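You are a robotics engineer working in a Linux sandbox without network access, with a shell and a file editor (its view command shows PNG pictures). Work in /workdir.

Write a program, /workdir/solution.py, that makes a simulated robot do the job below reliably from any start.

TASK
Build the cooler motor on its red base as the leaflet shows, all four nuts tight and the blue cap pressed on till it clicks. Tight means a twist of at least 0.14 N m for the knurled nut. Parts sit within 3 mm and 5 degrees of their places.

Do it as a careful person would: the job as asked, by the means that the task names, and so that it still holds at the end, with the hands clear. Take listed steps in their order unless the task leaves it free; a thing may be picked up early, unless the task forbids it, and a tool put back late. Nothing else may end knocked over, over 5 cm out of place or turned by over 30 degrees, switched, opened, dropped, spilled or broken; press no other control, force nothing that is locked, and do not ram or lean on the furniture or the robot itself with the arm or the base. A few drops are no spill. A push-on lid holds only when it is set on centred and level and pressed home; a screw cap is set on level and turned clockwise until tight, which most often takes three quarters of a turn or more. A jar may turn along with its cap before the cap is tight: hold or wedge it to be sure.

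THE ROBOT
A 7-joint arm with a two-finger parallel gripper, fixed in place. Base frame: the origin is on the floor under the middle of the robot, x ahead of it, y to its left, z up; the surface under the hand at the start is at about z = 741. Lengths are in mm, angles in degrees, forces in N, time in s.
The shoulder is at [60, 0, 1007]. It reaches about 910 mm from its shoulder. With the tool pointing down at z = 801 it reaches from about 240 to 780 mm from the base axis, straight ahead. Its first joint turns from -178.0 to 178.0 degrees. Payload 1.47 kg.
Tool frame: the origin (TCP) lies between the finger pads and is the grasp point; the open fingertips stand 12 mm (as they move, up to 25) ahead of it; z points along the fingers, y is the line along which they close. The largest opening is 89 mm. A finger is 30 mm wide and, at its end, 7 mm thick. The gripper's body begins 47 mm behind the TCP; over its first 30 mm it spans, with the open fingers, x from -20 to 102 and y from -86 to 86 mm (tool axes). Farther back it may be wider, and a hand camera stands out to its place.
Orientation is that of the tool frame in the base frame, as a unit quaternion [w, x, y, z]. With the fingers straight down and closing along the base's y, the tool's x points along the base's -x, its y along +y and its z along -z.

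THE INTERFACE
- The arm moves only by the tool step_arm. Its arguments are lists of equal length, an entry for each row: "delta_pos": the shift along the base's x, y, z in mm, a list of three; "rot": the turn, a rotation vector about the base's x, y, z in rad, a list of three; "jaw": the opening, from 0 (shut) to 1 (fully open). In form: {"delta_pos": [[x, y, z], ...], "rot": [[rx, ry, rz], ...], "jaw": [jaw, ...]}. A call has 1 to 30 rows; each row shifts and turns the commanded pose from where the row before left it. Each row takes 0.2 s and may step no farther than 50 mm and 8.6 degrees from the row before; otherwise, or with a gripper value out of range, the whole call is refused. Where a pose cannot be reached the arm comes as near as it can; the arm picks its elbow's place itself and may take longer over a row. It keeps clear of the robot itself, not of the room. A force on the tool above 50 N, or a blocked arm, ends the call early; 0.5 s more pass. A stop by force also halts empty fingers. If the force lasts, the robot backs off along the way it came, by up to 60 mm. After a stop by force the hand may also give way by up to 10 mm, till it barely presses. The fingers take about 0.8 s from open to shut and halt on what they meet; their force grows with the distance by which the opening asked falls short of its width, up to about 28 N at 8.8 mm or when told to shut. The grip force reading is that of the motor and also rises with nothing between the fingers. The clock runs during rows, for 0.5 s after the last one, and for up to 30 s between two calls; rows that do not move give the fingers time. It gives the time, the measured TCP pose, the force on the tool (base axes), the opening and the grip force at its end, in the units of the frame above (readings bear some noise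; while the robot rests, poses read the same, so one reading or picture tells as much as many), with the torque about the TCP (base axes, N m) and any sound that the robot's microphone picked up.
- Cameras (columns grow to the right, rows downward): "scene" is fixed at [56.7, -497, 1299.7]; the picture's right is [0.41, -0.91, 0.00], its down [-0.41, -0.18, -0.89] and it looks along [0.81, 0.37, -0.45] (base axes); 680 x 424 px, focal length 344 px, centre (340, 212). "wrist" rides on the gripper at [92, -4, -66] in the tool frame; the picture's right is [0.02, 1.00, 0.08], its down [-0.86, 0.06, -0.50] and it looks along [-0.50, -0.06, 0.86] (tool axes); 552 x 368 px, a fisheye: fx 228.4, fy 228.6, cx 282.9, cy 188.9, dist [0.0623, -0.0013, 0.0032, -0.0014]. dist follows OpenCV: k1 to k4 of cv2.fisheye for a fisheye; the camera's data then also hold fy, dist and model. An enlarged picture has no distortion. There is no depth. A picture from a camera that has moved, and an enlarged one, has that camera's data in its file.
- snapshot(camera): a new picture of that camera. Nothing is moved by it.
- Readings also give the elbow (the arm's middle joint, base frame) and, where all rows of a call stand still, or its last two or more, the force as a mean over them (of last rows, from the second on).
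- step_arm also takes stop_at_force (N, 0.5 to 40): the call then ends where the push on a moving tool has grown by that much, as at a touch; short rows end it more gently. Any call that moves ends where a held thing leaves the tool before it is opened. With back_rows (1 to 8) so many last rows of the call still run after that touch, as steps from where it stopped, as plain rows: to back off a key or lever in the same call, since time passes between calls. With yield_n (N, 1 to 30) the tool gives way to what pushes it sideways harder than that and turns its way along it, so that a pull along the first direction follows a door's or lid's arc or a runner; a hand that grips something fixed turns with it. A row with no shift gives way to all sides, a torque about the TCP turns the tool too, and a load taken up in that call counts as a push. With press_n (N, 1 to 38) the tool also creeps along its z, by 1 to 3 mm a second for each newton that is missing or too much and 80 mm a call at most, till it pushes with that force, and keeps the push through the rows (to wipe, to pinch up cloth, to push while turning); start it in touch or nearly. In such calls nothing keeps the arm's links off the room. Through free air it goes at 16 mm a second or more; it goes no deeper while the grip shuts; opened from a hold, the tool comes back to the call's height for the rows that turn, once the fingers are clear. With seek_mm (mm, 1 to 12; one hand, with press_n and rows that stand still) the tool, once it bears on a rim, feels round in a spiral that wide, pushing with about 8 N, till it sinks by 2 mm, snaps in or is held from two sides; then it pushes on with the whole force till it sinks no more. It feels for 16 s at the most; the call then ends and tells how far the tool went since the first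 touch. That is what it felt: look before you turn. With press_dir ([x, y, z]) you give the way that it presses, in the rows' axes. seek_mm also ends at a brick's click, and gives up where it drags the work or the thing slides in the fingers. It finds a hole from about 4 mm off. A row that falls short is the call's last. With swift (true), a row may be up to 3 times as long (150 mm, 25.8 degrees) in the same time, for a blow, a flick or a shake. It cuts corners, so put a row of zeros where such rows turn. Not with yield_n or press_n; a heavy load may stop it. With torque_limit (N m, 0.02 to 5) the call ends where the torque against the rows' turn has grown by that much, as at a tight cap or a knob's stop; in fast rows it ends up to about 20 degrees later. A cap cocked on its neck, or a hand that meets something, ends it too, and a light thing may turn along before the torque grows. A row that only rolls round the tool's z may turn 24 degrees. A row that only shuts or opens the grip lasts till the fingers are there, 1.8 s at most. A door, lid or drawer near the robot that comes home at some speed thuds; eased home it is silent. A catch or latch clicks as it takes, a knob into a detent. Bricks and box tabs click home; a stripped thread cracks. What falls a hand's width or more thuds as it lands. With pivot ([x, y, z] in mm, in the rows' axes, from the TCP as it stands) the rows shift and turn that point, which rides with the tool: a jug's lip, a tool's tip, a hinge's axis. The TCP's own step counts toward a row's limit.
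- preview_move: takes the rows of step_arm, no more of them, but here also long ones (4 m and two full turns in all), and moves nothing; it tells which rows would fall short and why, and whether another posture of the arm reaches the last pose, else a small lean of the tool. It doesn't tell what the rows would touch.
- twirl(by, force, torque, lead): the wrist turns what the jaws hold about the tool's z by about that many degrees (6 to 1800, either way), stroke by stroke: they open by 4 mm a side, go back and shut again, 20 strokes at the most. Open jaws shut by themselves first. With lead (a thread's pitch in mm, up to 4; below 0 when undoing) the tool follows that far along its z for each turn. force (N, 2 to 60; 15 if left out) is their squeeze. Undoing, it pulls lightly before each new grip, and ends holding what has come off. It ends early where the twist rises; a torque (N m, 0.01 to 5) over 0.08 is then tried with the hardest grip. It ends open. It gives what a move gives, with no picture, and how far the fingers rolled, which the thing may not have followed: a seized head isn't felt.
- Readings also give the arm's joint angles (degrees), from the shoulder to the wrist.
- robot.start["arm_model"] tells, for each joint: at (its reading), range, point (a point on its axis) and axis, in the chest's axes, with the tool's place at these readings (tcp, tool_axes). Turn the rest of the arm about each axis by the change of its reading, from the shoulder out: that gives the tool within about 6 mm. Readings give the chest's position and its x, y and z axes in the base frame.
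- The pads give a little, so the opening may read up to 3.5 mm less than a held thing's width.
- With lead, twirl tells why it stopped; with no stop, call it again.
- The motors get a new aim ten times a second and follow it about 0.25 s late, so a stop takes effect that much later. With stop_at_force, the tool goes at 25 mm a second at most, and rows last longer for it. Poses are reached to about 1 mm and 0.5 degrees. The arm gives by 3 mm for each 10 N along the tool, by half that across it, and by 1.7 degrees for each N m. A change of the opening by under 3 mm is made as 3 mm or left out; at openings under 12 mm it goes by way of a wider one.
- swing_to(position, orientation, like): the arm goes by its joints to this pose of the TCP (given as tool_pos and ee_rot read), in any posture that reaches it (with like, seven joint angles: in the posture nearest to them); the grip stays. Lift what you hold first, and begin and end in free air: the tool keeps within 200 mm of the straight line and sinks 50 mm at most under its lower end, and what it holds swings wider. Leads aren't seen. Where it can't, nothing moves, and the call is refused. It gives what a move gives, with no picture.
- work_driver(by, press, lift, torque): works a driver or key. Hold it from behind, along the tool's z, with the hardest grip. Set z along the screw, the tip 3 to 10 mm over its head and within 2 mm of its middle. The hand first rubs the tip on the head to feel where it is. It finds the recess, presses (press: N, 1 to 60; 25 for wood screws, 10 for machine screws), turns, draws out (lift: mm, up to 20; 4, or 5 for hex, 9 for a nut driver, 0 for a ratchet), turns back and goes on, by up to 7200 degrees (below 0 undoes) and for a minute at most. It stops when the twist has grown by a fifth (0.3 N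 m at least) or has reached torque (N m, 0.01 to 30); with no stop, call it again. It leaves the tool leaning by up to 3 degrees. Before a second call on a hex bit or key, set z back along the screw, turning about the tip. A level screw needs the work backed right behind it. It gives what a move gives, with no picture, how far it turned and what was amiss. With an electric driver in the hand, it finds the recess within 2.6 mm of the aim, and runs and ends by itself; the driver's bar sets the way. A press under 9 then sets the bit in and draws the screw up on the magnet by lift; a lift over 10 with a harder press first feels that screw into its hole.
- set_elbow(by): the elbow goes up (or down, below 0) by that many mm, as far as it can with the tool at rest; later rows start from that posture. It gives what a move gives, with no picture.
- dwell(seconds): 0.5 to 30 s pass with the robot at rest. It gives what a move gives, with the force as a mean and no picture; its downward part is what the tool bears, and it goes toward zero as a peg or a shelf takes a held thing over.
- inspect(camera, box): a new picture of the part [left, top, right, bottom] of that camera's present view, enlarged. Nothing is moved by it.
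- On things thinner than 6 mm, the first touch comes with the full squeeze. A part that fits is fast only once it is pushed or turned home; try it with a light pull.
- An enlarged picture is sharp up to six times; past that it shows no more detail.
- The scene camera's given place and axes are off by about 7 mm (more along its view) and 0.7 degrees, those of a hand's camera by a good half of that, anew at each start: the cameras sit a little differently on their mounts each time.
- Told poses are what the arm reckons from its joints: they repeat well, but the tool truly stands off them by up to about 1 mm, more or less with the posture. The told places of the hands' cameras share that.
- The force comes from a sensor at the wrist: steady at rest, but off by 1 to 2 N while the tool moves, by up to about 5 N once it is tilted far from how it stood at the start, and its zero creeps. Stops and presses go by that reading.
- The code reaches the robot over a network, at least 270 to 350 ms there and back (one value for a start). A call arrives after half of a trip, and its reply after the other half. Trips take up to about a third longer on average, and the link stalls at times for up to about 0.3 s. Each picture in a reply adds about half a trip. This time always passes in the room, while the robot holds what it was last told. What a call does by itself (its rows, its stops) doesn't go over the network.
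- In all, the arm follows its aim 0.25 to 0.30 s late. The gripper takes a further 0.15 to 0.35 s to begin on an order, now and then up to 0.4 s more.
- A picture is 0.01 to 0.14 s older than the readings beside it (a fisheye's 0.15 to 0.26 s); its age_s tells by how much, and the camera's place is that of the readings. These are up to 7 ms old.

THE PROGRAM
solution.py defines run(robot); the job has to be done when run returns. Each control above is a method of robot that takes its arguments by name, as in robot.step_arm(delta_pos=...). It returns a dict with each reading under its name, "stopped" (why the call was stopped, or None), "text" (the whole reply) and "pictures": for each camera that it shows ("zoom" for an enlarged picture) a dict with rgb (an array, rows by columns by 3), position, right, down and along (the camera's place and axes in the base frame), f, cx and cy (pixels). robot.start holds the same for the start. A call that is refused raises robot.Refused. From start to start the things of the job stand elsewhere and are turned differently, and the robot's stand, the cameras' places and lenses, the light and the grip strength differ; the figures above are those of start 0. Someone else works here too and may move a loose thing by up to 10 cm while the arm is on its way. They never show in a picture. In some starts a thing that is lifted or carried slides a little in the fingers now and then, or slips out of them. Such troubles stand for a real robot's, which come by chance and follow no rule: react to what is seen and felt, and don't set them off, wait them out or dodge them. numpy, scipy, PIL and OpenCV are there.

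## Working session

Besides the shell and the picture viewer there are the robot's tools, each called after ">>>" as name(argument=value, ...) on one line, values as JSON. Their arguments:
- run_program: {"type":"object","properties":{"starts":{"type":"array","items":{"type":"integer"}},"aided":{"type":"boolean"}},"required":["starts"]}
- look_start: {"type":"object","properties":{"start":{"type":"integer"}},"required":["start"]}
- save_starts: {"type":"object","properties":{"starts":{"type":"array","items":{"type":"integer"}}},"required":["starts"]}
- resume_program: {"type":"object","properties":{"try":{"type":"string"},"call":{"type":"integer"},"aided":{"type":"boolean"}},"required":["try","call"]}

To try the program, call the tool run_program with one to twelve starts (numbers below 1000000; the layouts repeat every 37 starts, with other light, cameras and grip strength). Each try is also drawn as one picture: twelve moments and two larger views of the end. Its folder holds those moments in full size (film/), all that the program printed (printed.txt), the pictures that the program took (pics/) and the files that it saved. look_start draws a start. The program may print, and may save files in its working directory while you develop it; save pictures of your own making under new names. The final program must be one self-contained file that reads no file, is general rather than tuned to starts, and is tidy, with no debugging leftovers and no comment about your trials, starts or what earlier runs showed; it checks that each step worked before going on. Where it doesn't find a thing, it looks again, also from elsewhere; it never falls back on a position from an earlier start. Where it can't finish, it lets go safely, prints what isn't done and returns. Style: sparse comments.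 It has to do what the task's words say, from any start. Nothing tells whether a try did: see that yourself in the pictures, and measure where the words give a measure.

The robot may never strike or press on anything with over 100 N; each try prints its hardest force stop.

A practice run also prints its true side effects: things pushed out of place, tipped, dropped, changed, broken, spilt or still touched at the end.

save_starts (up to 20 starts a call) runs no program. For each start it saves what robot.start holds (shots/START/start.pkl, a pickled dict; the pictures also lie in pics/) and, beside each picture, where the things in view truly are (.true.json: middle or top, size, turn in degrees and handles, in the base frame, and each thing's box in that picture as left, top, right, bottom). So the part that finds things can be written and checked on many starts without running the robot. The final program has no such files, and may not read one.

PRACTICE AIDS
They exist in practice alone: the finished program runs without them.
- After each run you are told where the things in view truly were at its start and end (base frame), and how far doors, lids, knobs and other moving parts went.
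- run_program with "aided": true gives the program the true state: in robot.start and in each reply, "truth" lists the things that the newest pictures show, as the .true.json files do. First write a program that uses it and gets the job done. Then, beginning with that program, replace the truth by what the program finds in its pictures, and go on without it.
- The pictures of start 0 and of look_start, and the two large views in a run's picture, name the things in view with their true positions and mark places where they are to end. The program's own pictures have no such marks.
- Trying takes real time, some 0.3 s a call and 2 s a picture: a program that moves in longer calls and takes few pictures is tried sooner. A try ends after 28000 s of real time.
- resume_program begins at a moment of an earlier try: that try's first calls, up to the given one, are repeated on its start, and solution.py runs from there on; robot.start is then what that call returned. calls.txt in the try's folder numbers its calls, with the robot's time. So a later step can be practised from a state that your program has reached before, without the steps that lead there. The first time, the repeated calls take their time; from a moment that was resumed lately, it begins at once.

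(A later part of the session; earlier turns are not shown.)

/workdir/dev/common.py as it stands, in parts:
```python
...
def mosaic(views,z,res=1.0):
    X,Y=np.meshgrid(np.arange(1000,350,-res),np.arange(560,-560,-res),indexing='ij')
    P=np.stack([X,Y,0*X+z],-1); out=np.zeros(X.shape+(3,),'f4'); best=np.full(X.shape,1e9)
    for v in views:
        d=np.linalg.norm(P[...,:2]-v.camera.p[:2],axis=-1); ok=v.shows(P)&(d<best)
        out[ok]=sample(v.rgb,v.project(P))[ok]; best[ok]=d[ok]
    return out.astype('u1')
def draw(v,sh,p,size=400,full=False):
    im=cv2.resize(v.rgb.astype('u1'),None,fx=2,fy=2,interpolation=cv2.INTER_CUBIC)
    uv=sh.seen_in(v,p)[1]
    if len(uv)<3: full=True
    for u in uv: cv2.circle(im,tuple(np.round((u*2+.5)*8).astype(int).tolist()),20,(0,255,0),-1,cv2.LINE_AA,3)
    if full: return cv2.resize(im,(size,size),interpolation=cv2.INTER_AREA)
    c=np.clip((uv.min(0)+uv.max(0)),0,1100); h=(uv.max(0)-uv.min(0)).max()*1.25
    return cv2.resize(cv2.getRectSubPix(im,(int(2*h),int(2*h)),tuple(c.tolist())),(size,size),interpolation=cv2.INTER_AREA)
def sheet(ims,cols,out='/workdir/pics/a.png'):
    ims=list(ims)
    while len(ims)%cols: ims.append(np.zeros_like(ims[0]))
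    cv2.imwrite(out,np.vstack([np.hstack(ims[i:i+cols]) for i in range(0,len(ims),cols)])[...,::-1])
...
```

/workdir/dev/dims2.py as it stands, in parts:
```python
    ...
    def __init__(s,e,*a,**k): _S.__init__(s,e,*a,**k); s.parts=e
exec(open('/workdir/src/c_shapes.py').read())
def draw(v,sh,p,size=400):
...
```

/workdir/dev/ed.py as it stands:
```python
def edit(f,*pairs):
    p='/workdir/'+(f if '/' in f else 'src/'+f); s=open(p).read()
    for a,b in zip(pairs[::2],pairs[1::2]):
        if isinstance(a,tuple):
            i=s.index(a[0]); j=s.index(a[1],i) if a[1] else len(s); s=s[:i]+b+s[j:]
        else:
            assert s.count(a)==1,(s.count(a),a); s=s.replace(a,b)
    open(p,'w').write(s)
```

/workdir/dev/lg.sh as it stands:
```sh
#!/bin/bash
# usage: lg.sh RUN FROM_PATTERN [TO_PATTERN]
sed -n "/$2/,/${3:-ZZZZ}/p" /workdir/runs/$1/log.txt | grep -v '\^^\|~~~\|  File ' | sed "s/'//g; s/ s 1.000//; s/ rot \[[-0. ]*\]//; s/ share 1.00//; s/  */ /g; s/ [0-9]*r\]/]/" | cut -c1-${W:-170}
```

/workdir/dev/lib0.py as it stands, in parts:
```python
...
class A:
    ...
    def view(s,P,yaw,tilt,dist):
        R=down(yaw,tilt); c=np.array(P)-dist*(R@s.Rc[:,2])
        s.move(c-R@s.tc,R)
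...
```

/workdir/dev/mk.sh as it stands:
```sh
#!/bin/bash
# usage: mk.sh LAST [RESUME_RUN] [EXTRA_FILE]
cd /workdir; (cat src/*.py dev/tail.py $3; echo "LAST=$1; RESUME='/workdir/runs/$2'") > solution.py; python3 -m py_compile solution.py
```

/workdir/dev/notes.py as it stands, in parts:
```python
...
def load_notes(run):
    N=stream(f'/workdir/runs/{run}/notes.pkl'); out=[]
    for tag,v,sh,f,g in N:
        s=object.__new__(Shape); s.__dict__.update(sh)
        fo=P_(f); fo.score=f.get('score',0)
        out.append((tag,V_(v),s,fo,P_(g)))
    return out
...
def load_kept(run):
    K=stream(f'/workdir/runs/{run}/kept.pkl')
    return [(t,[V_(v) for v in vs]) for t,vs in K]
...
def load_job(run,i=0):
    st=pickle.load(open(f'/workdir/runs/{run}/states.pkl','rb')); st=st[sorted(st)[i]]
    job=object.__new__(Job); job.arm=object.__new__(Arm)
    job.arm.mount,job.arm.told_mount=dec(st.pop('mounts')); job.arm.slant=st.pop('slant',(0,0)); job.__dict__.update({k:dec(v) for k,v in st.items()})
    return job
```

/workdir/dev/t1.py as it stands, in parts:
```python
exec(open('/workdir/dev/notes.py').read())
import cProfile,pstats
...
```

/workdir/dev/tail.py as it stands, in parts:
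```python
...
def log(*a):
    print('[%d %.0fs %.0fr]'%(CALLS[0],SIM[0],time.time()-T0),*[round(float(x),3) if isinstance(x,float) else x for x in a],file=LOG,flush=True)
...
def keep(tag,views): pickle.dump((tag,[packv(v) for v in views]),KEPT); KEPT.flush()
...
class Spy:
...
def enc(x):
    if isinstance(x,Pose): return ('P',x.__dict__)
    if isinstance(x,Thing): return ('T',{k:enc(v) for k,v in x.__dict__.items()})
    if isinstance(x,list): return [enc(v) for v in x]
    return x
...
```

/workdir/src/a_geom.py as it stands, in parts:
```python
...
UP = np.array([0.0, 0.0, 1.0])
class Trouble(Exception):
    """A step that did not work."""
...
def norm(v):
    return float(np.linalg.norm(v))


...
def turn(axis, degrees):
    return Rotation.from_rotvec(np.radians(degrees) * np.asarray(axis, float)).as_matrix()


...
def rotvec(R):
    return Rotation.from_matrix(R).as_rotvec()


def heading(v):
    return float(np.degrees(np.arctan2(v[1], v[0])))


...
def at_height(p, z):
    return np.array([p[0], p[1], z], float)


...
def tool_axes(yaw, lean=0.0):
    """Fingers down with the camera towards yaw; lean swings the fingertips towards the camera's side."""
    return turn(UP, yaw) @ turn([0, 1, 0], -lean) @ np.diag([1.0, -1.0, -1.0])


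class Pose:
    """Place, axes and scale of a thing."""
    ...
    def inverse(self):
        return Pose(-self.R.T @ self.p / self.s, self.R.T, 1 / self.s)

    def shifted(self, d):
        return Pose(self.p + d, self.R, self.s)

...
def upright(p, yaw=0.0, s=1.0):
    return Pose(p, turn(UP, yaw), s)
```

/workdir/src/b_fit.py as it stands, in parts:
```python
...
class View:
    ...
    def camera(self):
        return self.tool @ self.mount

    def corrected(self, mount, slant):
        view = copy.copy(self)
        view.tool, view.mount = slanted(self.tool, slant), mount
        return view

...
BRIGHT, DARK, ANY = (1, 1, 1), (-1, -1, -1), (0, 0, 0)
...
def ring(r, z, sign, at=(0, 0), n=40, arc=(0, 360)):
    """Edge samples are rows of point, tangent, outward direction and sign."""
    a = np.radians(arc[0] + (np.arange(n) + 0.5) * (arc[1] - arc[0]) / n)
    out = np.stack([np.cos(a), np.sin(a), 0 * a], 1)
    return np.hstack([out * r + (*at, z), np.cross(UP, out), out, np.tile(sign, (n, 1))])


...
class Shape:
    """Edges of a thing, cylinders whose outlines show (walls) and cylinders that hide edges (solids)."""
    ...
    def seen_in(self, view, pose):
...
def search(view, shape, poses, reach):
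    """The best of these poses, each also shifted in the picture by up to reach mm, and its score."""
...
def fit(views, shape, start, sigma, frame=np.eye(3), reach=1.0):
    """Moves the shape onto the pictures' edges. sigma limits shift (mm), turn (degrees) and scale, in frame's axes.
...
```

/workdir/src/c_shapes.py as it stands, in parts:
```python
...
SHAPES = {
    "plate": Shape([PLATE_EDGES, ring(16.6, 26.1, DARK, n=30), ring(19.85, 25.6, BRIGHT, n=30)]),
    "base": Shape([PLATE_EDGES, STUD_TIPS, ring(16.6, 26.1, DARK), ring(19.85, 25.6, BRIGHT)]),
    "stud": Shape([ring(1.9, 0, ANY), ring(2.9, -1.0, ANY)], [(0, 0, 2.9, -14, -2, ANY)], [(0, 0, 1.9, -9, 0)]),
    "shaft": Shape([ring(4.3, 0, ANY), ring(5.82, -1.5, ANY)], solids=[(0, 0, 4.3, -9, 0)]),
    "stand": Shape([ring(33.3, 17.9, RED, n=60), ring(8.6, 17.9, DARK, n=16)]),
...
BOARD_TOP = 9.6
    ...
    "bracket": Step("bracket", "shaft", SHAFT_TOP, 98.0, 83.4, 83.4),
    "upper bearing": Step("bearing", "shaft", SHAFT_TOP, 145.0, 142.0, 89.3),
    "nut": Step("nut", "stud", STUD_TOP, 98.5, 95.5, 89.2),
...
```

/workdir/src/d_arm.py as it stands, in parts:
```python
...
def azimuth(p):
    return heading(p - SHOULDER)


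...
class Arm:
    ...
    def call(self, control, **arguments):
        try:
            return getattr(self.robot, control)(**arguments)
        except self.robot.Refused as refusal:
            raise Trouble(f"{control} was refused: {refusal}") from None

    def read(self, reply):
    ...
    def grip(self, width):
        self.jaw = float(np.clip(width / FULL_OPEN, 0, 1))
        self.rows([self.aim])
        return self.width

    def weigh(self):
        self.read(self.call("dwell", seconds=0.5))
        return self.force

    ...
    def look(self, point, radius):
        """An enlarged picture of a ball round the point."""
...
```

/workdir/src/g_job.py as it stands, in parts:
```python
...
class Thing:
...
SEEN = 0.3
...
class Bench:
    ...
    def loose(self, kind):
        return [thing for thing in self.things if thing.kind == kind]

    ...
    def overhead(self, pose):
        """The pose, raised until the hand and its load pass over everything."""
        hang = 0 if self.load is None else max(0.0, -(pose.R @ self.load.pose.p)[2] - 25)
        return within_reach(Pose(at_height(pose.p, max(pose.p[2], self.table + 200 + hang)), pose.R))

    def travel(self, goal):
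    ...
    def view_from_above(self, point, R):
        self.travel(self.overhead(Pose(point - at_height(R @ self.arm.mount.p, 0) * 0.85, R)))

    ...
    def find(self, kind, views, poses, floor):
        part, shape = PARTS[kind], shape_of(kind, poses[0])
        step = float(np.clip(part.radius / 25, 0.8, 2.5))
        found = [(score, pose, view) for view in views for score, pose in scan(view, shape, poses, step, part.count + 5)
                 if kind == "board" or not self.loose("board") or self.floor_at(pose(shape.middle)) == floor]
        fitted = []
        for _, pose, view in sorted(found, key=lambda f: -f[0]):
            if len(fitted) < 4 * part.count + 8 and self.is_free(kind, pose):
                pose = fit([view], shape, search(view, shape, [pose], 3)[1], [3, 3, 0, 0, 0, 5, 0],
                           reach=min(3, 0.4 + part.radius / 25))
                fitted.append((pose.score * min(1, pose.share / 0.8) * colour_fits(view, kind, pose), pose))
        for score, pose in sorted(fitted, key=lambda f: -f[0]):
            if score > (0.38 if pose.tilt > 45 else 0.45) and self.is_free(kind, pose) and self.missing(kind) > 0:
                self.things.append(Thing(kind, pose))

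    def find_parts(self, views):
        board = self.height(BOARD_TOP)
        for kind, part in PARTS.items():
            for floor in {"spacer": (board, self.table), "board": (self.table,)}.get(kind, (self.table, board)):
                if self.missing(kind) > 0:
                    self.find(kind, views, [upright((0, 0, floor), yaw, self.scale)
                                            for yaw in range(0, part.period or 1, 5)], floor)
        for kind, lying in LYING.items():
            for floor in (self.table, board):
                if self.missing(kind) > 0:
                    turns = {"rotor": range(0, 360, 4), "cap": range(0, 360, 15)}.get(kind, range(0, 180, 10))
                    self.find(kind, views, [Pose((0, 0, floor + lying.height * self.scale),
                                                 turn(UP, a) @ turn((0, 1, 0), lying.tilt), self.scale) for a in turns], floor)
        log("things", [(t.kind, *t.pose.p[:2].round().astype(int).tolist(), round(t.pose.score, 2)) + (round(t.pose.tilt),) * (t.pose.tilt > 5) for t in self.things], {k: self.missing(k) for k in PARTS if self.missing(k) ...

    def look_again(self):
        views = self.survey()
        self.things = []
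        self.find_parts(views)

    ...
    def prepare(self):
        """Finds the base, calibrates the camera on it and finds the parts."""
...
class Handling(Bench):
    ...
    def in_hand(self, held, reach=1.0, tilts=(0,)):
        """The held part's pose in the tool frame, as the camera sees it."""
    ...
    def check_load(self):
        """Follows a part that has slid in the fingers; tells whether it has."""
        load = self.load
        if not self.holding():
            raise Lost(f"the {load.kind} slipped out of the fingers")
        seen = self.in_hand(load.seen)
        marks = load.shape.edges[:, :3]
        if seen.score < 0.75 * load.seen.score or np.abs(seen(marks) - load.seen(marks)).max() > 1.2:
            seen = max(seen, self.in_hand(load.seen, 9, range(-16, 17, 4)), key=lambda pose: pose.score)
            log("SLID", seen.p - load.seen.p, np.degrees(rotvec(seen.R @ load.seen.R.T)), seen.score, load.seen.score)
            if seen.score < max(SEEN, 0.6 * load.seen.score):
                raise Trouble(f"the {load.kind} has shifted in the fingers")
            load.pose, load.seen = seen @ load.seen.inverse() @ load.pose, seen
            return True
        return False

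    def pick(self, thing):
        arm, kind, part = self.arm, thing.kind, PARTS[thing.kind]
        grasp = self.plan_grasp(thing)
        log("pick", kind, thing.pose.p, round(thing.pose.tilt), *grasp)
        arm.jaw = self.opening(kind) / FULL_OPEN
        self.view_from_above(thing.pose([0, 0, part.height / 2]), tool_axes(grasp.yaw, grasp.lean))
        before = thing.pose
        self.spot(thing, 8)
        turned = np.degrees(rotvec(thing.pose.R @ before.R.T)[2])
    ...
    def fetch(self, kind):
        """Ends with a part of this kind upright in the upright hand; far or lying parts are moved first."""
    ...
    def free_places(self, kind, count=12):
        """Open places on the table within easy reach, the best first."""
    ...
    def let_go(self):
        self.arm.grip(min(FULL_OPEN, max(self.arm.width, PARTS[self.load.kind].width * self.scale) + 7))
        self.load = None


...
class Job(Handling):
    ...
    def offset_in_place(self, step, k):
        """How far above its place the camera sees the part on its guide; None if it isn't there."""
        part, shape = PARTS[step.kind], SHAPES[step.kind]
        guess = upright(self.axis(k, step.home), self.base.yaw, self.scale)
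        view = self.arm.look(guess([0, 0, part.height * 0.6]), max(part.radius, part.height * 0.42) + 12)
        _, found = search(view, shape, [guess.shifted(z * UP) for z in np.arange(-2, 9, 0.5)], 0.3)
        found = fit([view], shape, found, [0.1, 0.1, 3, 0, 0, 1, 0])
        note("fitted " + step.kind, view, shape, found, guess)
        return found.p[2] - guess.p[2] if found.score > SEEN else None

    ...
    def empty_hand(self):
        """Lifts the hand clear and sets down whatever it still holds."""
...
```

```bash
cd /workdir && grep -H 'score 0\.[012]' runs/021_start*/log.txt | sed 's/runs.021_start//; s/.log.txt:\[[^]]*\]//; s/  */ /g' | cut -c1-80; dev/lg.sh 021_start15 '^.56[0-9] ' '^.572' | head -14
```

```text
14 #99 fitted nut score 0.14 share 1.00 d(tool) [-0.15 0.25 -0.57] s 1.000 rot [
14 #108 spot nut score 0.09 share 1.00 d(tool) [-3.75 -3.68 -0. ] s 1.000 rot [-
14 #131 hand sleeve score 0.15 share 0.78 d(tool) [0.16 3.44 1.22] s 1.000 rot [
15 #27 fitted spacer score 0.13 share 1.00 d(tool) [ 0. -0.31 -6.11] s 1.000 rot
15 #28 fitted spacer score 0.12 share 1.00 d(tool) [-0.28 -0.34 -6.61] s 1.000 r
15 #111 fitted nut score 0.19 share 1.00 d(tool) [-0. -0.06 -7.36] s 1.000 rot [
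15 #118 fitted nut score 0.13 share 1.00 d(tool) [-0.14 -0.22 -6.42] s 1.000 rot
15 #122 hand nut score 0.24 share 0.92 d(tool) [ 0.11 -0.71 -1.01] s 1.000 rot [
15 #123 hand nut score 0.20 share 1.00 d(tool) [7.39 0.04 6.32] s 1.000 rot [ 0.
25 #2 spot bearing score 0.05 share 1.00 d(tool) [-3.91 2.33 -0.01] s 1.000 rot 
25 #13 stud score 0.00 share 0.00 d(tool) [0. 0. 0.] s 1.000 rot [0. 0. 0.]
25 #22 fitted spacer score 0.10 share 1.00 d(tool) [-0.1 0.09 -7.69] s 1.000 rot
25 #55 stud score 0.00 share 0.00 d(tool) [0. 0. 0.] s 1.000 rot [0. 0. 0.]
25 #62 stud score 0.00 share 0.00 d(tool) [0. 0. 0.] s 1.000 rot [0. 0. 0.]
25 #108 fitted nut score 0.15 share 1.00 d(tool) [-0.02 -0.28 -0.23] s 1.000 rot
25 #117 stud score 0.00 share 0.00 d(tool) [0. 0. 0.] s 1.000 rot [0. 0. 0.]
7 #72 fitted spacer score 0.20 share 1.00 d(tool) [ 0.01 -0.4 0.74] s 1.000 rot 
7 #116 fitted nut score 0.19 share 1.00 d(tool) [-0.15 -0.15 1.14] s 1.000 rot [
8 #142 spot bearing score 0.11 share 1.00 d(tool) [ 2.32 0.93 -0. ] s 1.000 rot 
[560 1180s] #119 spot nut score 0.78 d(tool) [0.73 0.15 0.39]
[564 1187s] #120 spot nut score 0.79 d(tool) [0.26 0.47 0.14]
[565 1190s] grip 18.5 27.8 [ 0.7 0.1 -0.1] [-13. 0.01 27.98]
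[566 1190s] #121 hand nut score 0.70 d(tool) [-0.09 -0.06 0.21] rot [ 0.02 -0.09 -0. ]
[570 1202s] #122 hand nut score 0.24 share 0.92 d(tool) [ 0.11 -0.71 -1.01] rot [-0.01 -0.39 0. ]
[571 1202s] #123 hand nut score 0.20 d(tool) [7.39 0.04 6.32] rot [ 0. 4.13 -0. ]
[571 1202s] SLID [ 0.11 -0.71 -1.01] [-0.01 -0.39 0. ] 0.242 0.705
[572 1207s] set down [563.2 326.78 748.94] [0. 0.55 0.35] [28.6, 30.4, 2.3, 122.9, -14.2, -1.4, 11.6] [0.9 0.3 2. ]
```

```bash
cd /workdir && cat > dev/nn.py <<'E'
exec(open('/workdir/dev/notes.py').read())
ims=[]
for a in sys.argv[2:]:
    s,ids=a.split(':'); N=load_notes(sys.argv[1]+'_start'+s)
    for i in map(int,ids.split(',')):
        tag,v,sh,f,g=N[i]; im=draw(v,sh,f,330,True)
        cv2.putText(im,'%s:%d %s %.2f'%(s,i,tag,f.score),(4,14),0,0.45,(255,255,0),1); ims.append(im)
sheet(ims,min(len(ims),5))
E
grep 'spot rotor' runs/021_start7/log.txt | cut -c1-80; python3 dev/nn.py 021 14:99,131 15:27,28,111,118,122 25:13,22,55,108 7:72,116,48,49
```

```text
[255 518s 597r]   #45 spot rotor score 0.49 share 1.00 d(tool) [-0.02 -0.92 -0. 
[259 526s 601r]   #46 spot rotor score 0.38 share 1.00 d(tool) [-0.63  0.28  0. 
```

View /workdir/pics/a.png

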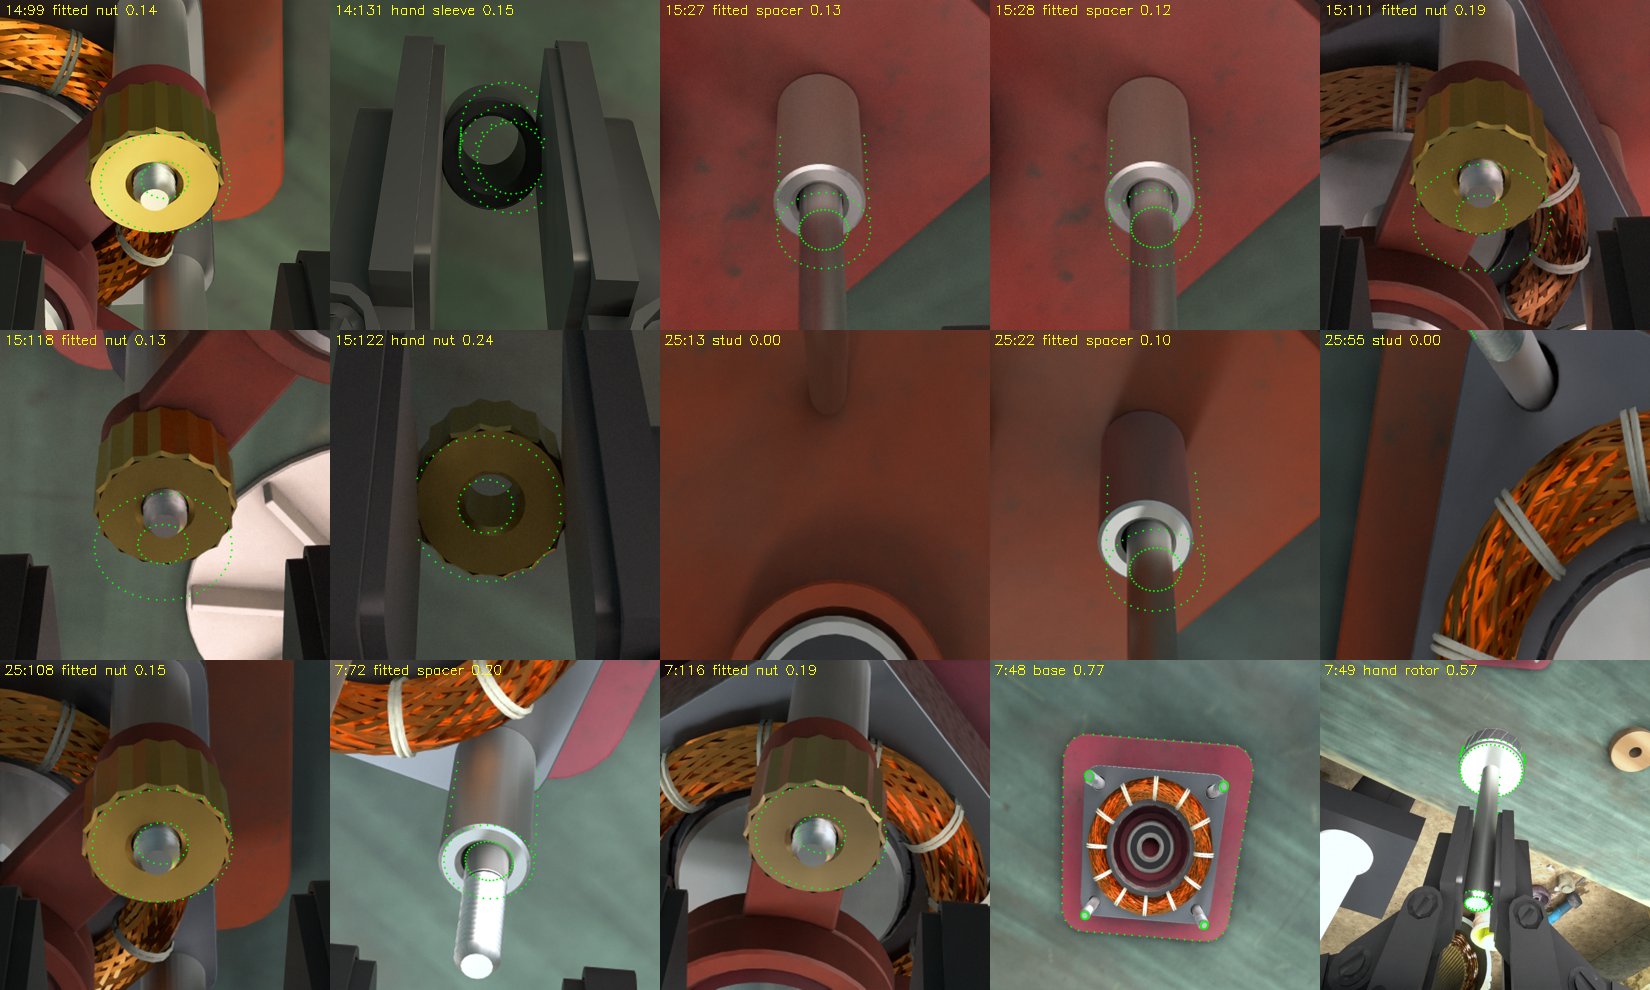

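```bash
cd /workdir && cat > dev/t1.py <<'E'
exec(open('/workdir/dev/notes.py').read())
ims=[]
for run in ['021_start7','021_start14','021_start25','018_start10','018_start1']:
    job=load_job(run); V=[v.corrected(job.arm.mount,job.arm.slant) for v in load_kept(run)[0][1]]
    st=job.loose('stand')[0].pose; out=[]
    for v in V:
        sh=SHAPES['rotor']
        if sh.seen_in(v,st)[4]<0.5: continue
        p=fit([v],sh,search(v,sh,[st],3)[1],[3,3,0,0,0,0,0],reach=1.3); out.append((p.score,p.share,v,p))
    print(run,[(round(o[0],2),round(o[1],2)) for o in out])
    o=max(out,key=lambda o:o[0]); ims.append(draw(o[2],sh,o[3],380))
N=load_notes('021_start7')
for i in (45,46): ims.append(draw(N[i][1],N[i][2],N[i][3],380))
N=[n for n in load_notes('021_start14') if n[0]=='spot rotor']; ims.append(draw(N[0][1],N[0][2],N[0][3],380))
sheet(ims,4)
E
python3 dev/t1.py
```

```text
021_start7 [(0.43, 1.0)]
021_start14 [(0.61, 1.0)]
021_start25 [(0.58, 1.0), (0.6, 0.85), (0.71, 0.63)]
018_start10 [(0.47, 1.0)]
018_start1 [(0.06, 1.0), (0.06, 0.78)]
```

View /workdir/pics/a.png

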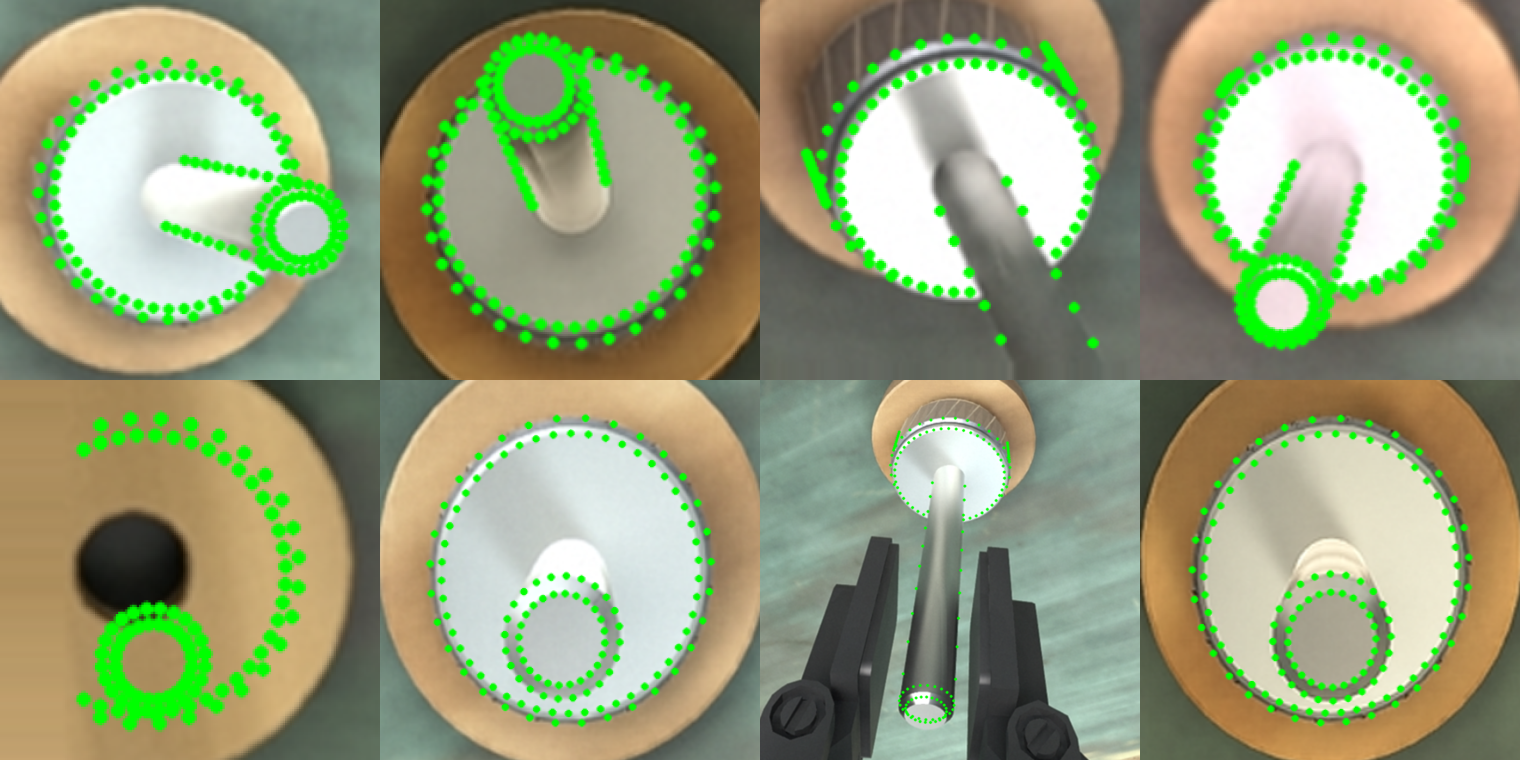

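```bash
cd /workdir && cat > dev/t1.py <<'E'
exec(open('/workdir/dev/notes.py').read())
N=[n for s in (7,14,25,19,5,8,15) for n in load_notes(f'021_start{s}') if n[0] in('spot rotor','fitted rotor')]
for dz in (0,0.5,1,1.5,2):
  for db in (0,0.7):
    sh=Shape([ring(4.3, 128.2+dz, ANY, n=24), ring(5.82, 126.7+dz, ANY, n=24), ring(20.2, 40.9+db, BRIGHT, n=48), ring(22.4, 37+db, ANY, n=32)],[(0, 0, 5.85, 42, 125, ANY), (0, 0, 22.4, 19, 35, ANY)], [(0, 0, 5.85, 40, 126), (0, 0, 21, 37, 40.5)])
    print(dz,db,np.array([fit([n[1]],sh,search(n[1],sh,[n[3]],2)[1],[3,3,0,0,0,0,0]).score for n in N if n[0]=='spot rotor']))
E
python3 dev/t1.py
cat > dev/x3.py <<'E'
def run(robot):
    job=Job(Spy(robot)); arm=job.arm; job.prepare(); rng=np.random.default_rng(int(job.table*10))
    def save():
        arm.weigh(); log('===== state')
        pickle.dump({SIM[0]:dict({k:enc(v) for k,v in job.__dict__.items() if k!='arm'},mounts=enc([job.arm.mount,job.arm.told_mount]),slant=job.arm.slant)},open('states.pkl','wb'))
    def truth(kind,p):
        T=[t for t in arm.call('snapshot',camera='wrist')['truth'] if t['name'].endswith(kind)]
        return min(T,key=lambda t:norm(np.array(t['middle'][:2])-p[:2]),default=None)
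    log(str(robot.start['truth'])[:600])
    for kind,how in (('spacer',0),('spacer',0),('spacer',2),('nut',0),('nut',0),('nut',1),('sleeve',0),('cap',0),('bearing',0),('rotor',0),('spacer',1)):
        try:
            job.fetch(kind); p=job.free_places(kind)[0]
            if how==2: p=job.loose('board')[0].pose([0,0,BOARD_TOP])
            if how==1:
                R=tool_axes(azimuth(p)+rng.uniform(-30,30),66); job.travel(Pose(p+36*UP-at_height(R@job.load.pose.p,0),R))
            else: job.travel(job.overhead(Pose(p,tool_axes(azimuth(p)))))
            job.let_go(); arm.call('dwell',seconds=3); arm.grip(88)
            job.view_from_above(p,tool_axes(azimuth(p)))
            t=truth(kind,p); log('DROP',kind,how,p,t and {k:v for k,v in t.items() if k in('middle','size')})
            if t: p=np.array(t['middle'],float); keep('close '+kind,[arm.look(p,80 if kind=='rotor' else 28)])
            job.things.append(Thing('bracket',upright(at_height(p,job.table))))
        except Exception: log(traceback.format_exc()); job.empty_hand()
    job.look_again(); save()
E
cat shots/0/pics/*scene.true.json 2>/dev/null | head -c 700 || ls shots/0
```

```text
0 0 [0.49 0.39 0.79 0.53 0.83 0.45 0.88 0.51 0.64 0.48 0.83 0.37 0.82 0.51]
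0 0.7 [0.53 0.38 0.82 0.56 0.87 0.47 0.91 0.58 0.69 0.49 0.88 0.45 0.87 0.47]
0.5 0 [0.48 0.57 0.8  0.59 0.83 0.64 0.88 0.69 0.64 0.62 0.83 0.5  0.81 0.62]
0.5 0.7 [0.52 0.53 0.83 0.52 0.87 0.59 0.91 0.64 0.69 0.56 0.88 0.44 0.86 0.58]
1 0 [0.48 0.55 0.79 0.7  0.82 0.68 0.88 0.75 0.63 0.64 0.83 0.59 0.8  0.61]
1 0.7 [0.52 0.59 0.83 0.68 0.87 0.68 0.91 0.74 0.68 0.68 0.88 0.59 0.83 0.64]
1.5 0 [0.46 0.56 0.78 0.71 0.82 0.61 0.86 0.68 0.62 0.67 0.82 0.58 0.77 0.54]
1.5 0.7 [0.49 0.6  0.82 0.74 0.86 0.68 0.89 0.75 0.67 0.71 0.87 0.61 0.82 0.59]
2 0 [0.44 0.52 0.77 0.55 0.8  0.46 0.85 0.54 0.61 0.45 0.8  0.5  0.75 0.43]
2 0.7 [0.48 0.51 0.81 0.61 0.84 0.53 0.87 0.6  0.66 0.57 0.85 0.52 0.79 0.48]
{"time_s": 0.0, "things": [{"name": "motor base", "centre": [597.0, -34.0, 793.0], "size": [122.0, 122.0, 105.0], "yaw": -88.0, "tilt": 0, "foot_top_z": [741.0, 846.0], "box": [225, 252, 290, 318]}, {"name": "sealed bearing", "centre": [785.0, 108.0, 746.0], "size": [31.0, 31.0, 10.0], "yaw": -67.0, "tilt": 0, "foot_top_z": [741.0, 751.0], "box": [252, 243, 262, 251]}, {"name": "sealed bearing", "centre": [722.0, 193.0, 746.0], "size": [31.0, 31.0, 10.0], "yaw": -78.0, "tilt": 0, "foot_top_z": [741.0, 751.0], "box": [215, 248, 227, 256]}, {"name": "stud spacer", "centre": [576.0, 204.0, 764.0], "size": [13.0, 13.0, 27.0], "yaw": -118.0, "tilt": 0, "foot_top_z": [751.0, 778.0], "box": [175, 2
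```

```bash
cd /workdir && cat > /tmp/e.py <<'E'
exec(open('/workdir/dev/ed.py').read())
edit('c_shapes.py','SHAFT_TOP, 145.0, 142.0, 89.3','SHAFT_TOP, 146.7, 142.0, 89.3')
edit('g_job.py',
'''{"spacer": (board, self.table), "board": (self.table,)}''','''{"spacer": (board, self.table), "board": (self.table,), "rotor": (self.table + 1.1,)}''',
'''(0.38 if pose.tilt > 45 else 0.45)''','''(0.36 if pose.tilt > 45 or kind == "rotor" else 0.45)''',
'''        _, found = search(view, shape, [guess.shifted(z * UP) for z in np.arange(-2, 9, 0.5)], 0.3)
        found = fit([view], shape, found, [0.1, 0.1, 3, 0, 0, 1, 0])
''','''        frame = turn(UP, heading(view.camera.p - guess.p))
        guesses = [guess.shifted(frame @ (0, y, z)) for y in (0, -0.5, 0.5, -1, 1) for z in np.arange(-2, 9, 0.5)]
        found = fit([view], shape, search(view, shape, guesses, 0.2)[1], [0.1, 1, 3, 0, 0, 1, 0], frame)
''',
('''            seen = max(seen, self.in_hand(load.seen, 9''','''    def pick'''),
'''            seen = max(seen, self.in_hand(load.seen, 9, range(-16, 17, 4)), key=lambda pose: pose.score)
            log("SLID", seen.p - load.seen.p, np.degrees(rotvec(seen.R @ load.seen.R.T)), seen.score, load.seen.score)
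            if seen.score < 0.2 * load.seen.score:
                raise Trouble(f"the {load.kind} has shifted in the fingers")
            if seen.score > max(SEEN, 0.5 * load.seen.score):
                load.pose, load.seen = seen @ load.seen.inverse() @ load.pose, seen
                return True
        return False

''')
edit('dev/x3.py',"t['middle'][:2]","t['centre'][:2]","('middle','size')","('centre','tilt','yaw')","p=np.array(t['middle'],float)","p=np.array(t['centre'],float)",
"arm.call('snapshot',camera='wrist')['truth']","(lambda t:t['things'] if isinstance(t,dict) else t)(arm.call('snapshot',camera='wrist')['truth'])","    log(str(robot.start['truth'])[:600])\n","")
E
python3 /tmp/e.py; dev/mk.sh 20 x dev/x3.py
```

```text
(no output)
```

>>> run_program(starts=[7,14,25], aided=true)

```text
start 7: the program ran to its end; ended at 531 s after 255 calls; force stops 0; side effects: wm spacer0 was dropped, not set down; picture: runs/022_start7/film.png
truly, at the start (base frame, mm): motor base middle [597.0, -114.0, 801.0], turned -69.0 degrees; sealed bearing middle [800.0, -31.0, 754.0], turned -75.0 degrees; sealed bearing middle [795.0, 62.0, 754.0], turned -123.0 degrees; stud spacer middle [492.0, 188.0, 772.0], turned 159.0 degrees; stud spacer middle [534.0, 151.0, 772.0], turned 115.0 degrees; stud spacer middle [566.0, 125.0, 772.0], turned 140.0 degrees; stud spacer middle [586.0, 81.0, 772.0], turned 86.0 degrees; stud spacer middle [547.0, 233.0, 772.0], turned -4.0 degrees; stud spacer middle [558.0, 180.0, 772.0], turned -77.0 degrees; stud spacer middle [591.0, 174.0, 772.0], turned 7.0 degrees; stud spacer middle [599.0, 110.0, 772.0], turned 19.0 degrees; rewound stator middle [638.0, -251.0, 770.0], turned -84.0 degrees; motor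 rotor middle [514.0, -360.0, 814.0], turned 178.0 degrees; bearing bracket middle [743.0, -236.0, 756.0], turned -74.0 degrees; shaft sleeve middle [734.0, 77.0, 758.0], turned -90.0 degrees; cooling fan middle [625.0, -389.0, 760.0], turned -105.0 degrees
truly, at the end (base frame, mm): motor base middle [597.0, -114.0, 801.0], turned -69.0 degrees; sealed bearing middle [800.0, -31.0, 754.0], turned -75.0 degrees; sealed bearing middle [420.0, 402.0, 754.0], turned 177.0 degrees; stud spacer middle [432.0, 271.0, 762.0], turned 171.0 degrees; stud spacer middle [534.0, 151.0, 772.0], turned 115.0 degrees; stud spacer middle [548.0, 174.0, 764.0], turned -156.0 degrees; stud spacer middle [586.0, 81.0, 772.0], turned 86.0 degrees; stud spacer middle [661.0, 175.0, 755.0], turned -50.0 degrees; stud spacer middle [647.0, 299.0, 755.0], turned -171.0 degrees; stud spacer middle [574.0, 171.0, 764.0], turned -97.0 degrees; stud spacer middle [599.0, 110.0, 772.0], turned 19.0 degrees; rewound stator middle [638.0, -251.0, 770.0], turned -84.0 degrees; motor rotor middle [514.0, -360.0, 814.0], turned 178.0 degrees; bearing bracket middle [743.0, -236.0, 756.0], turned -74.0 degrees; shaft sleeve middle [652.0, 380.0, 758.0], turned -147.0 degrees; cooling fan middle [625.0, -389.0, 760.0], turned -105.0 degrees

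start 14: the program crashed; ended at 506 s after 237 calls; force stops 0; side effects: wm spacer7 is still touched; wm sleeve was dropped, not set down; picture: runs/022_start14/film.png
truly, at the start (base frame, mm): motor base middle [652.0, -13.0, 782.0], turned -133.0 degrees; sealed bearing middle [753.0, 54.0, 736.0], turned -87.0 degrees; sealed bearing middle [773.0, 153.0, 736.0], turned -85.0 degrees; stud spacer middle [621.0, 275.0, 754.0], turned 25.0 degrees; stud spacer middle [616.0, 245.0, 754.0], turned -174.0 degrees; stud spacer middle [610.0, 192.0, 754.0], turned 91.0 degrees; stud spacer middle [628.0, 174.0, 754.0], turned 178.0 degrees; stud spacer middle [688.0, 268.0, 754.0], turned 74.0 degrees; stud spacer middle [659.0, 266.0, 754.0], turned 99.0 degrees; stud spacer middle [662.0, 198.0, 754.0], turned 3.0 degrees; stud spacer middle [655.0, 150.0, 754.0], turned -111.0 degrees; rewound stator middle [485.0, -142.0, 752.0], turned -98.0 degrees; motor rotor middle [583.0, -254.0, 795.0], turned -123.0 degrees; bearing bracket middle [606.0, -144.0, 738.0], turned -95.0 degrees; shaft sleeve middle [880.0, 188.0, 740.0], turned -80.0 degrees; cooling fan middle [700.0, -299.0, 742.0], turned -78.0 degrees
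truly, at the end (base frame, mm): motor base middle [652.0, -13.0, 782.0], turned -133.0 degrees; sealed bearing middle [471.0, -322.0, 736.0], turned -130.0 degrees; sealed bearing middle [773.0, 153.0, 736.0], turned -85.0 degrees; stud spacer middle [621.0, 275.0, 754.0], turned 25.0 degrees; stud spacer middle [616.0, 245.0, 754.0], turned -174.0 degrees; stud spacer middle [610.0, 192.0, 754.0], turned 91.0 degrees; stud spacer middle [628.0, 174.0, 754.0], turned 178.0 degrees; stud spacer middle [717.0, 179.0, 744.0], turned 118.0 degrees; stud spacer middle [529.0, 304.0, 744.0], turned 47.0 degrees; stud spacer middle [591.0, 200.0, 737.0], turned -139.0 degrees; stud spacer middle [424.0, 363.0, 917.0], turned -69.0 degrees; rewound stator middle [485.0, -142.0, 752.0], turned -98.0 degrees; motor rotor middle [583.0, -254.0, 795.0], turned -123.0 degrees; bearing bracket middle [606.0, -144.0, 738.0], turned -95.0 degrees; shaft sleeve middle [535.0, 428.0, 740.0], turned -54.0 degrees; cooling fan middle [700.0, -299.0, 742.0], turned -78.0 degrees
Traceback (most recent call last):
  File "solution.py", line 1602, in run
    R=tool_axes(azimuth(p)+rng.uniform(-30,30),66); job.travel(Pose(p+36*UP-at_height(R@job.load.pose.p,0),R))
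                                                    ~~~~~~~~~~^^^^^^^^^^^^^^^^^^^^^^^^^^^^^^^^^^^^^^^^^^^^^^^^
  File "solution.py", line 935, in travel
    arm.follow(*([goal.shifted(50 * UP)] if aside else []), goal)
    ~~~~~~~~~~^^^^^^^^^^^^^^^^^^^^^^^^^^^^^^^^^^^^^^^^^^^^^^^^^^^
  File "solution.py", line 583, in follow
    raise Trouble(f"the arm stopped on its way: {stopped or 'out of reach'}")
<run_path>.Trouble: the arm stopped on its way: out of reach

During handling of the above exception, another exception occurred:

Traceback (most recent call last):
  File "solution.py", line 1609, in run
    except Exception: log(traceback.format_exc()); job.empty_hand()
                                                   ~~~~~~~~~~~~~~^^
  File "solution.py", line 1524, in empty_hand
    self.set_down(self.load.shape is not SHAPES[self.load.kind])
    ~~~~~~~~~~~~~^^^^^^^^^^^^^^^^^^^^^^^^^^^^^^^^^^^^^^^^^^^^^^^
  File "solution.py", line 1293, in set_down
    self.travel(tool.shifted(35 * UP))
    ~~~~~~~~~~~^^^^^^^^^^^^^^^^^^^^^^^
  File "solution.py", line 929, in travel
    arm.follow(*way, end)
    ~~~~~~~~~~^^^^^^^^^^^
  File "solution.py", line 583, in follow
    raise Trouble(f"the arm stopped on its way: {stopped or 'out of reach'}")
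<run_path>.Trouble: the arm stopped on its way: out of reach

start 25: the program ran to its end; ended at 603 s after 278 calls; force stops 1, the hardest at 65 N; side effects: wm nut0 was dropped, not set down; picture: runs/022_start25/film.png
truly, at the start (base frame, mm): motor base middle [679.0, 48.0, 792.0], turned -87.0 degrees; sealed bearing middle [753.0, 191.0, 743.0], turned -80.0 degrees; sealed bearing middle [690.0, 155.0, 743.0], turned -85.0 degrees; stud spacer middle [541.0, 357.0, 762.0], turned -91.0 degrees; stud spacer middle [516.0, 299.0, 762.0], turned -25.0 degrees; stud spacer middle [506.0, 255.0, 762.0], turned 180.0 degrees; stud spacer middle [533.0, 200.0, 762.0], turned -6.0 degrees; stud spacer middle [592.0, 340.0, 762.0], turned -119.0 degrees; stud spacer middle [569.0, 292.0, 762.0], turned -57.0 degrees; stud spacer middle [575.0, 242.0, 762.0], turned 142.0 degrees; stud spacer middle [575.0, 202.0, 762.0], turned -82.0 degrees; rewound stator middle [489.0, -2.0, 760.0], turned -105.0 degrees; motor rotor middle [514.0, -107.0, 806.0], turned -5.0 degrees; bearing bracket middle [766.0, -95.0, 745.0], turned -88.0 degrees; shaft sleeve middle [683.0, 310.0, 747.0], turned -119.0 degrees; cooling fan middle [879.0, -228.0, 749.0], turned -118.0 degrees
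truly, at the end (base frame, mm):
```

```bash
cd /workdir; for s in 7 14 25; do echo "-- $s"; dev/lg.sh 022_start$s . | grep 'DROP\|Error\|Lost\|Trouble\|SLI\|====' | cut -c1-150; done
```

```text
-- 7
[69 143s] DROP spacer 0 [432.15 270.38 748.72] {centre: [432.0, 271.0, 762.0], yaw: 171.0, tilt: 0}
[85 174s] DROP spacer 0 [657.49 229.36 748.72] {centre: [647.0, 299.0, 755.0], yaw: -171.0, tilt: 90}
[101 204s] DROP spacer 2 [559.24 154.43 758.23] {centre: [548.0, 174.0, 764.0], yaw: -156.0, tilt: 90}
[117 236s] DROP nut 0 [557.37 402.77 748.72] None
[132 267s] DROP nut 0 [499.4 23.03 748.72] None
[149 307s] DROP nut 1 [ 452.04 -199.76 748.72] None
[165 338s] DROP sleeve 0 [668.68 197.77 748.72] {centre: [652.0, 380.0, 758.0], yaw: -147.0, tilt: 0}
[181 369s] DROP cap 0 [699.12 33.5 748.72] None
[213 433s] DROP bearing 0 [441.84 381.84 748.72] {centre: [420.0, 402.0, 754.0], yaw: 177.0, tilt: 180}
 raise Lost(f"no {kind} is found within reach")
<run_path>.Lost: no rotor is found within reach
[232 474s] DROP spacer 1 [668.68 197.77 748.72] {centre: [661.0, 175.0, 755.0], yaw: -50.0, tilt: 90}
[254 531s] ===== state
-- 14
[69 150s] DROP spacer 0 [523.32 236.08 731.73] {centre: [591.0, 200.0, 737.0], yaw: -139.0, tilt: 90}
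[86 184s] DROP spacer 0 [529.66 305. 731.73] {centre: [529.0, 304.0, 744.0], yaw: 47.0, tilt: 0}
[102 216s] DROP spacer 2 [651.64 225.43 741.1 ] {centre: [616.0, 245.0, 754.0], yaw: -174.0, tilt: 0}
[118 248s] DROP nut 0 [514.34 71.96 731.73] {centre: [550.0, 34.0, 740.0], yaw: -104.0, tilt: 90}
[134 281s] DROP nut 0 [478.46 135.97 731.73] None
 raise Lost(f"something is in the way of the {kind}")
<run_path>.Lost: something is in the way of the nut
[171 363s] DROP sleeve 0 [535.61 428.24 731.73] {centre: [535.0, 428.0, 740.0], yaw: -54.0, tilt: 0}
[204 432s] DROP cap 0 [415.97 258.63 731.73] None
[220 469s] DROP bearing 0 [ 480.69 -305.65 731.73] {centre: [471.0, -322.0, 736.0], yaw: -130.0, tilt: 0}
 raise Lost(f"no {kind} is found within reach")
<run_path>.Lost: no rotor is found within reach
 raise Trouble(f"the arm stopped on its way: {stopped or out of reach}")
<run_path>.Trouble: the arm stopped on its way: out of reach
-- 25
[69 145s] DROP spacer 0 [432.15 270.38 737.83] {centre: [432.0, 270.0, 752.0], yaw: -163.0, tilt: 0}
[86 178s] DROP spacer 0 [498.41 438.41 737.83] {centre: [498.0, 439.0, 752.0], yaw: -59.0, tilt: 0}
[102 210s] DROP spacer 2 [550.42 281.3 747.74] {centre: [550.0, 282.0, 762.0], yaw: -30.0, tilt: 0}
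[119 245s] DROP nut 0 [ 646.89 -124.75 737.83] None
[150 307s] DROP nut 0 [657.49 229.36 737.83] None
 raise Trouble(f"the arm stopped on its way: {stopped or out of reach}")
<run_path>.Trouble: the arm stopped on its way: stopped in row 8: the force on the tool passed its limit at 65 N (the readings are from after the stop
[204 426s] DROP sleeve 0 [504.33 119.06 737.83] {centre: [254.0, 408.0, 748.0], yaw: 59.0, tilt: 75}
[220 461s] DROP cap 0 [504.33 119.06 737.83] None
[236 496s] DROP bearing 0 [ 475.69 -240. 737.83] None
 raise Lost(f"no {kind} is found within reach")
<run_path>.Lost: no rotor is found within reach
[256 545s] DROP spacer 1 [ 657.49 -229.36 737.83] None
[277 603s] ===== state
```

```bash
cd /workdir && dev/lg.sh 022_start14 '^.134 ' '^.14[0-9]' | head -8; grep -B12 '65 N' runs/022_start25/log.txt | grep -v '\^^\|~~' | cut -c1-150 | tail -9; cat > dev/t1.py <<'E'
exec(open('/workdir/dev/notes.py').read())
ims=[]
for s in (7,14,25):
    for t,V in load_kept(f'022_start{s}'):
        if t.startswith('close'):
            im=cv2.resize(V[0].rgb,(280,280),interpolation=cv2.INTER_AREA); cv2.putText(im,f'{s} {t}',(4,14),0,0.45,(255,255,0),1); ims.append(im)
sheet([ims[i] for i in (1,2,3,5,6,9,-1)],7)
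job=load_job('022_start7'); V=load_kept('022_start7')[-1][1]
a=cv2.imread('pics/a.png'); m=mosaic(V,job.table,1120/1960)[...,::-1]
cv2.imwrite('pics/a.png',np.vstack([a,m[200:,:1960]]))
E
python3 dev/t1.py
```

```text
[134 281s] DROP nut 0 [478.46 135.97 731.73] None
[134 281s] pick nut [722.34 192.1 731.73] 0 11.016 -3.826 0 False
[136 286s] #16 spot nut score 0.74 d(tool) [ 0.41 -0.09 -0. ]
[139 293s] touched [ 0.75 -0.36 14.08]
[139 293s] Traceback (most recent call last):
 job.fetch(kind); p=job.free_places(kind)[0]
 grasp = self.pick(thing)
 raise Lost(f"something is in the way of the {kind}")
[259 550s 439r]      * {'stops so far': '1, the hardest at 65 N'}
[260 552s 440r]      * {'stops so far': '1, the hardest at 65 N'}
[262 556s 442r]      * {'stops so far': '1, the hardest at 65 N'}
[265 559s 444r]      * {'stops so far': '1, the hardest at 65 N'}
[268 563s 447r]      * {'stops so far': '1, the hardest at 65 N'}
[271 567s 449r]      * {'stops so far': '1, the hardest at 65 N'}
[274 571s 452r]      * {'stops so far': '1, the hardest at 65 N'}
[276 571s 537r] things [('board', 551, 281, 0.69), ('stand', 515, -107, 0.7), ('fan', 879, -228, 0.95), ('stator', 490, -2, 0.85), ('bracket', 766, -9
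[277 603s 547r]      * {'stops so far': '1, the hardest at 65 N'}
```

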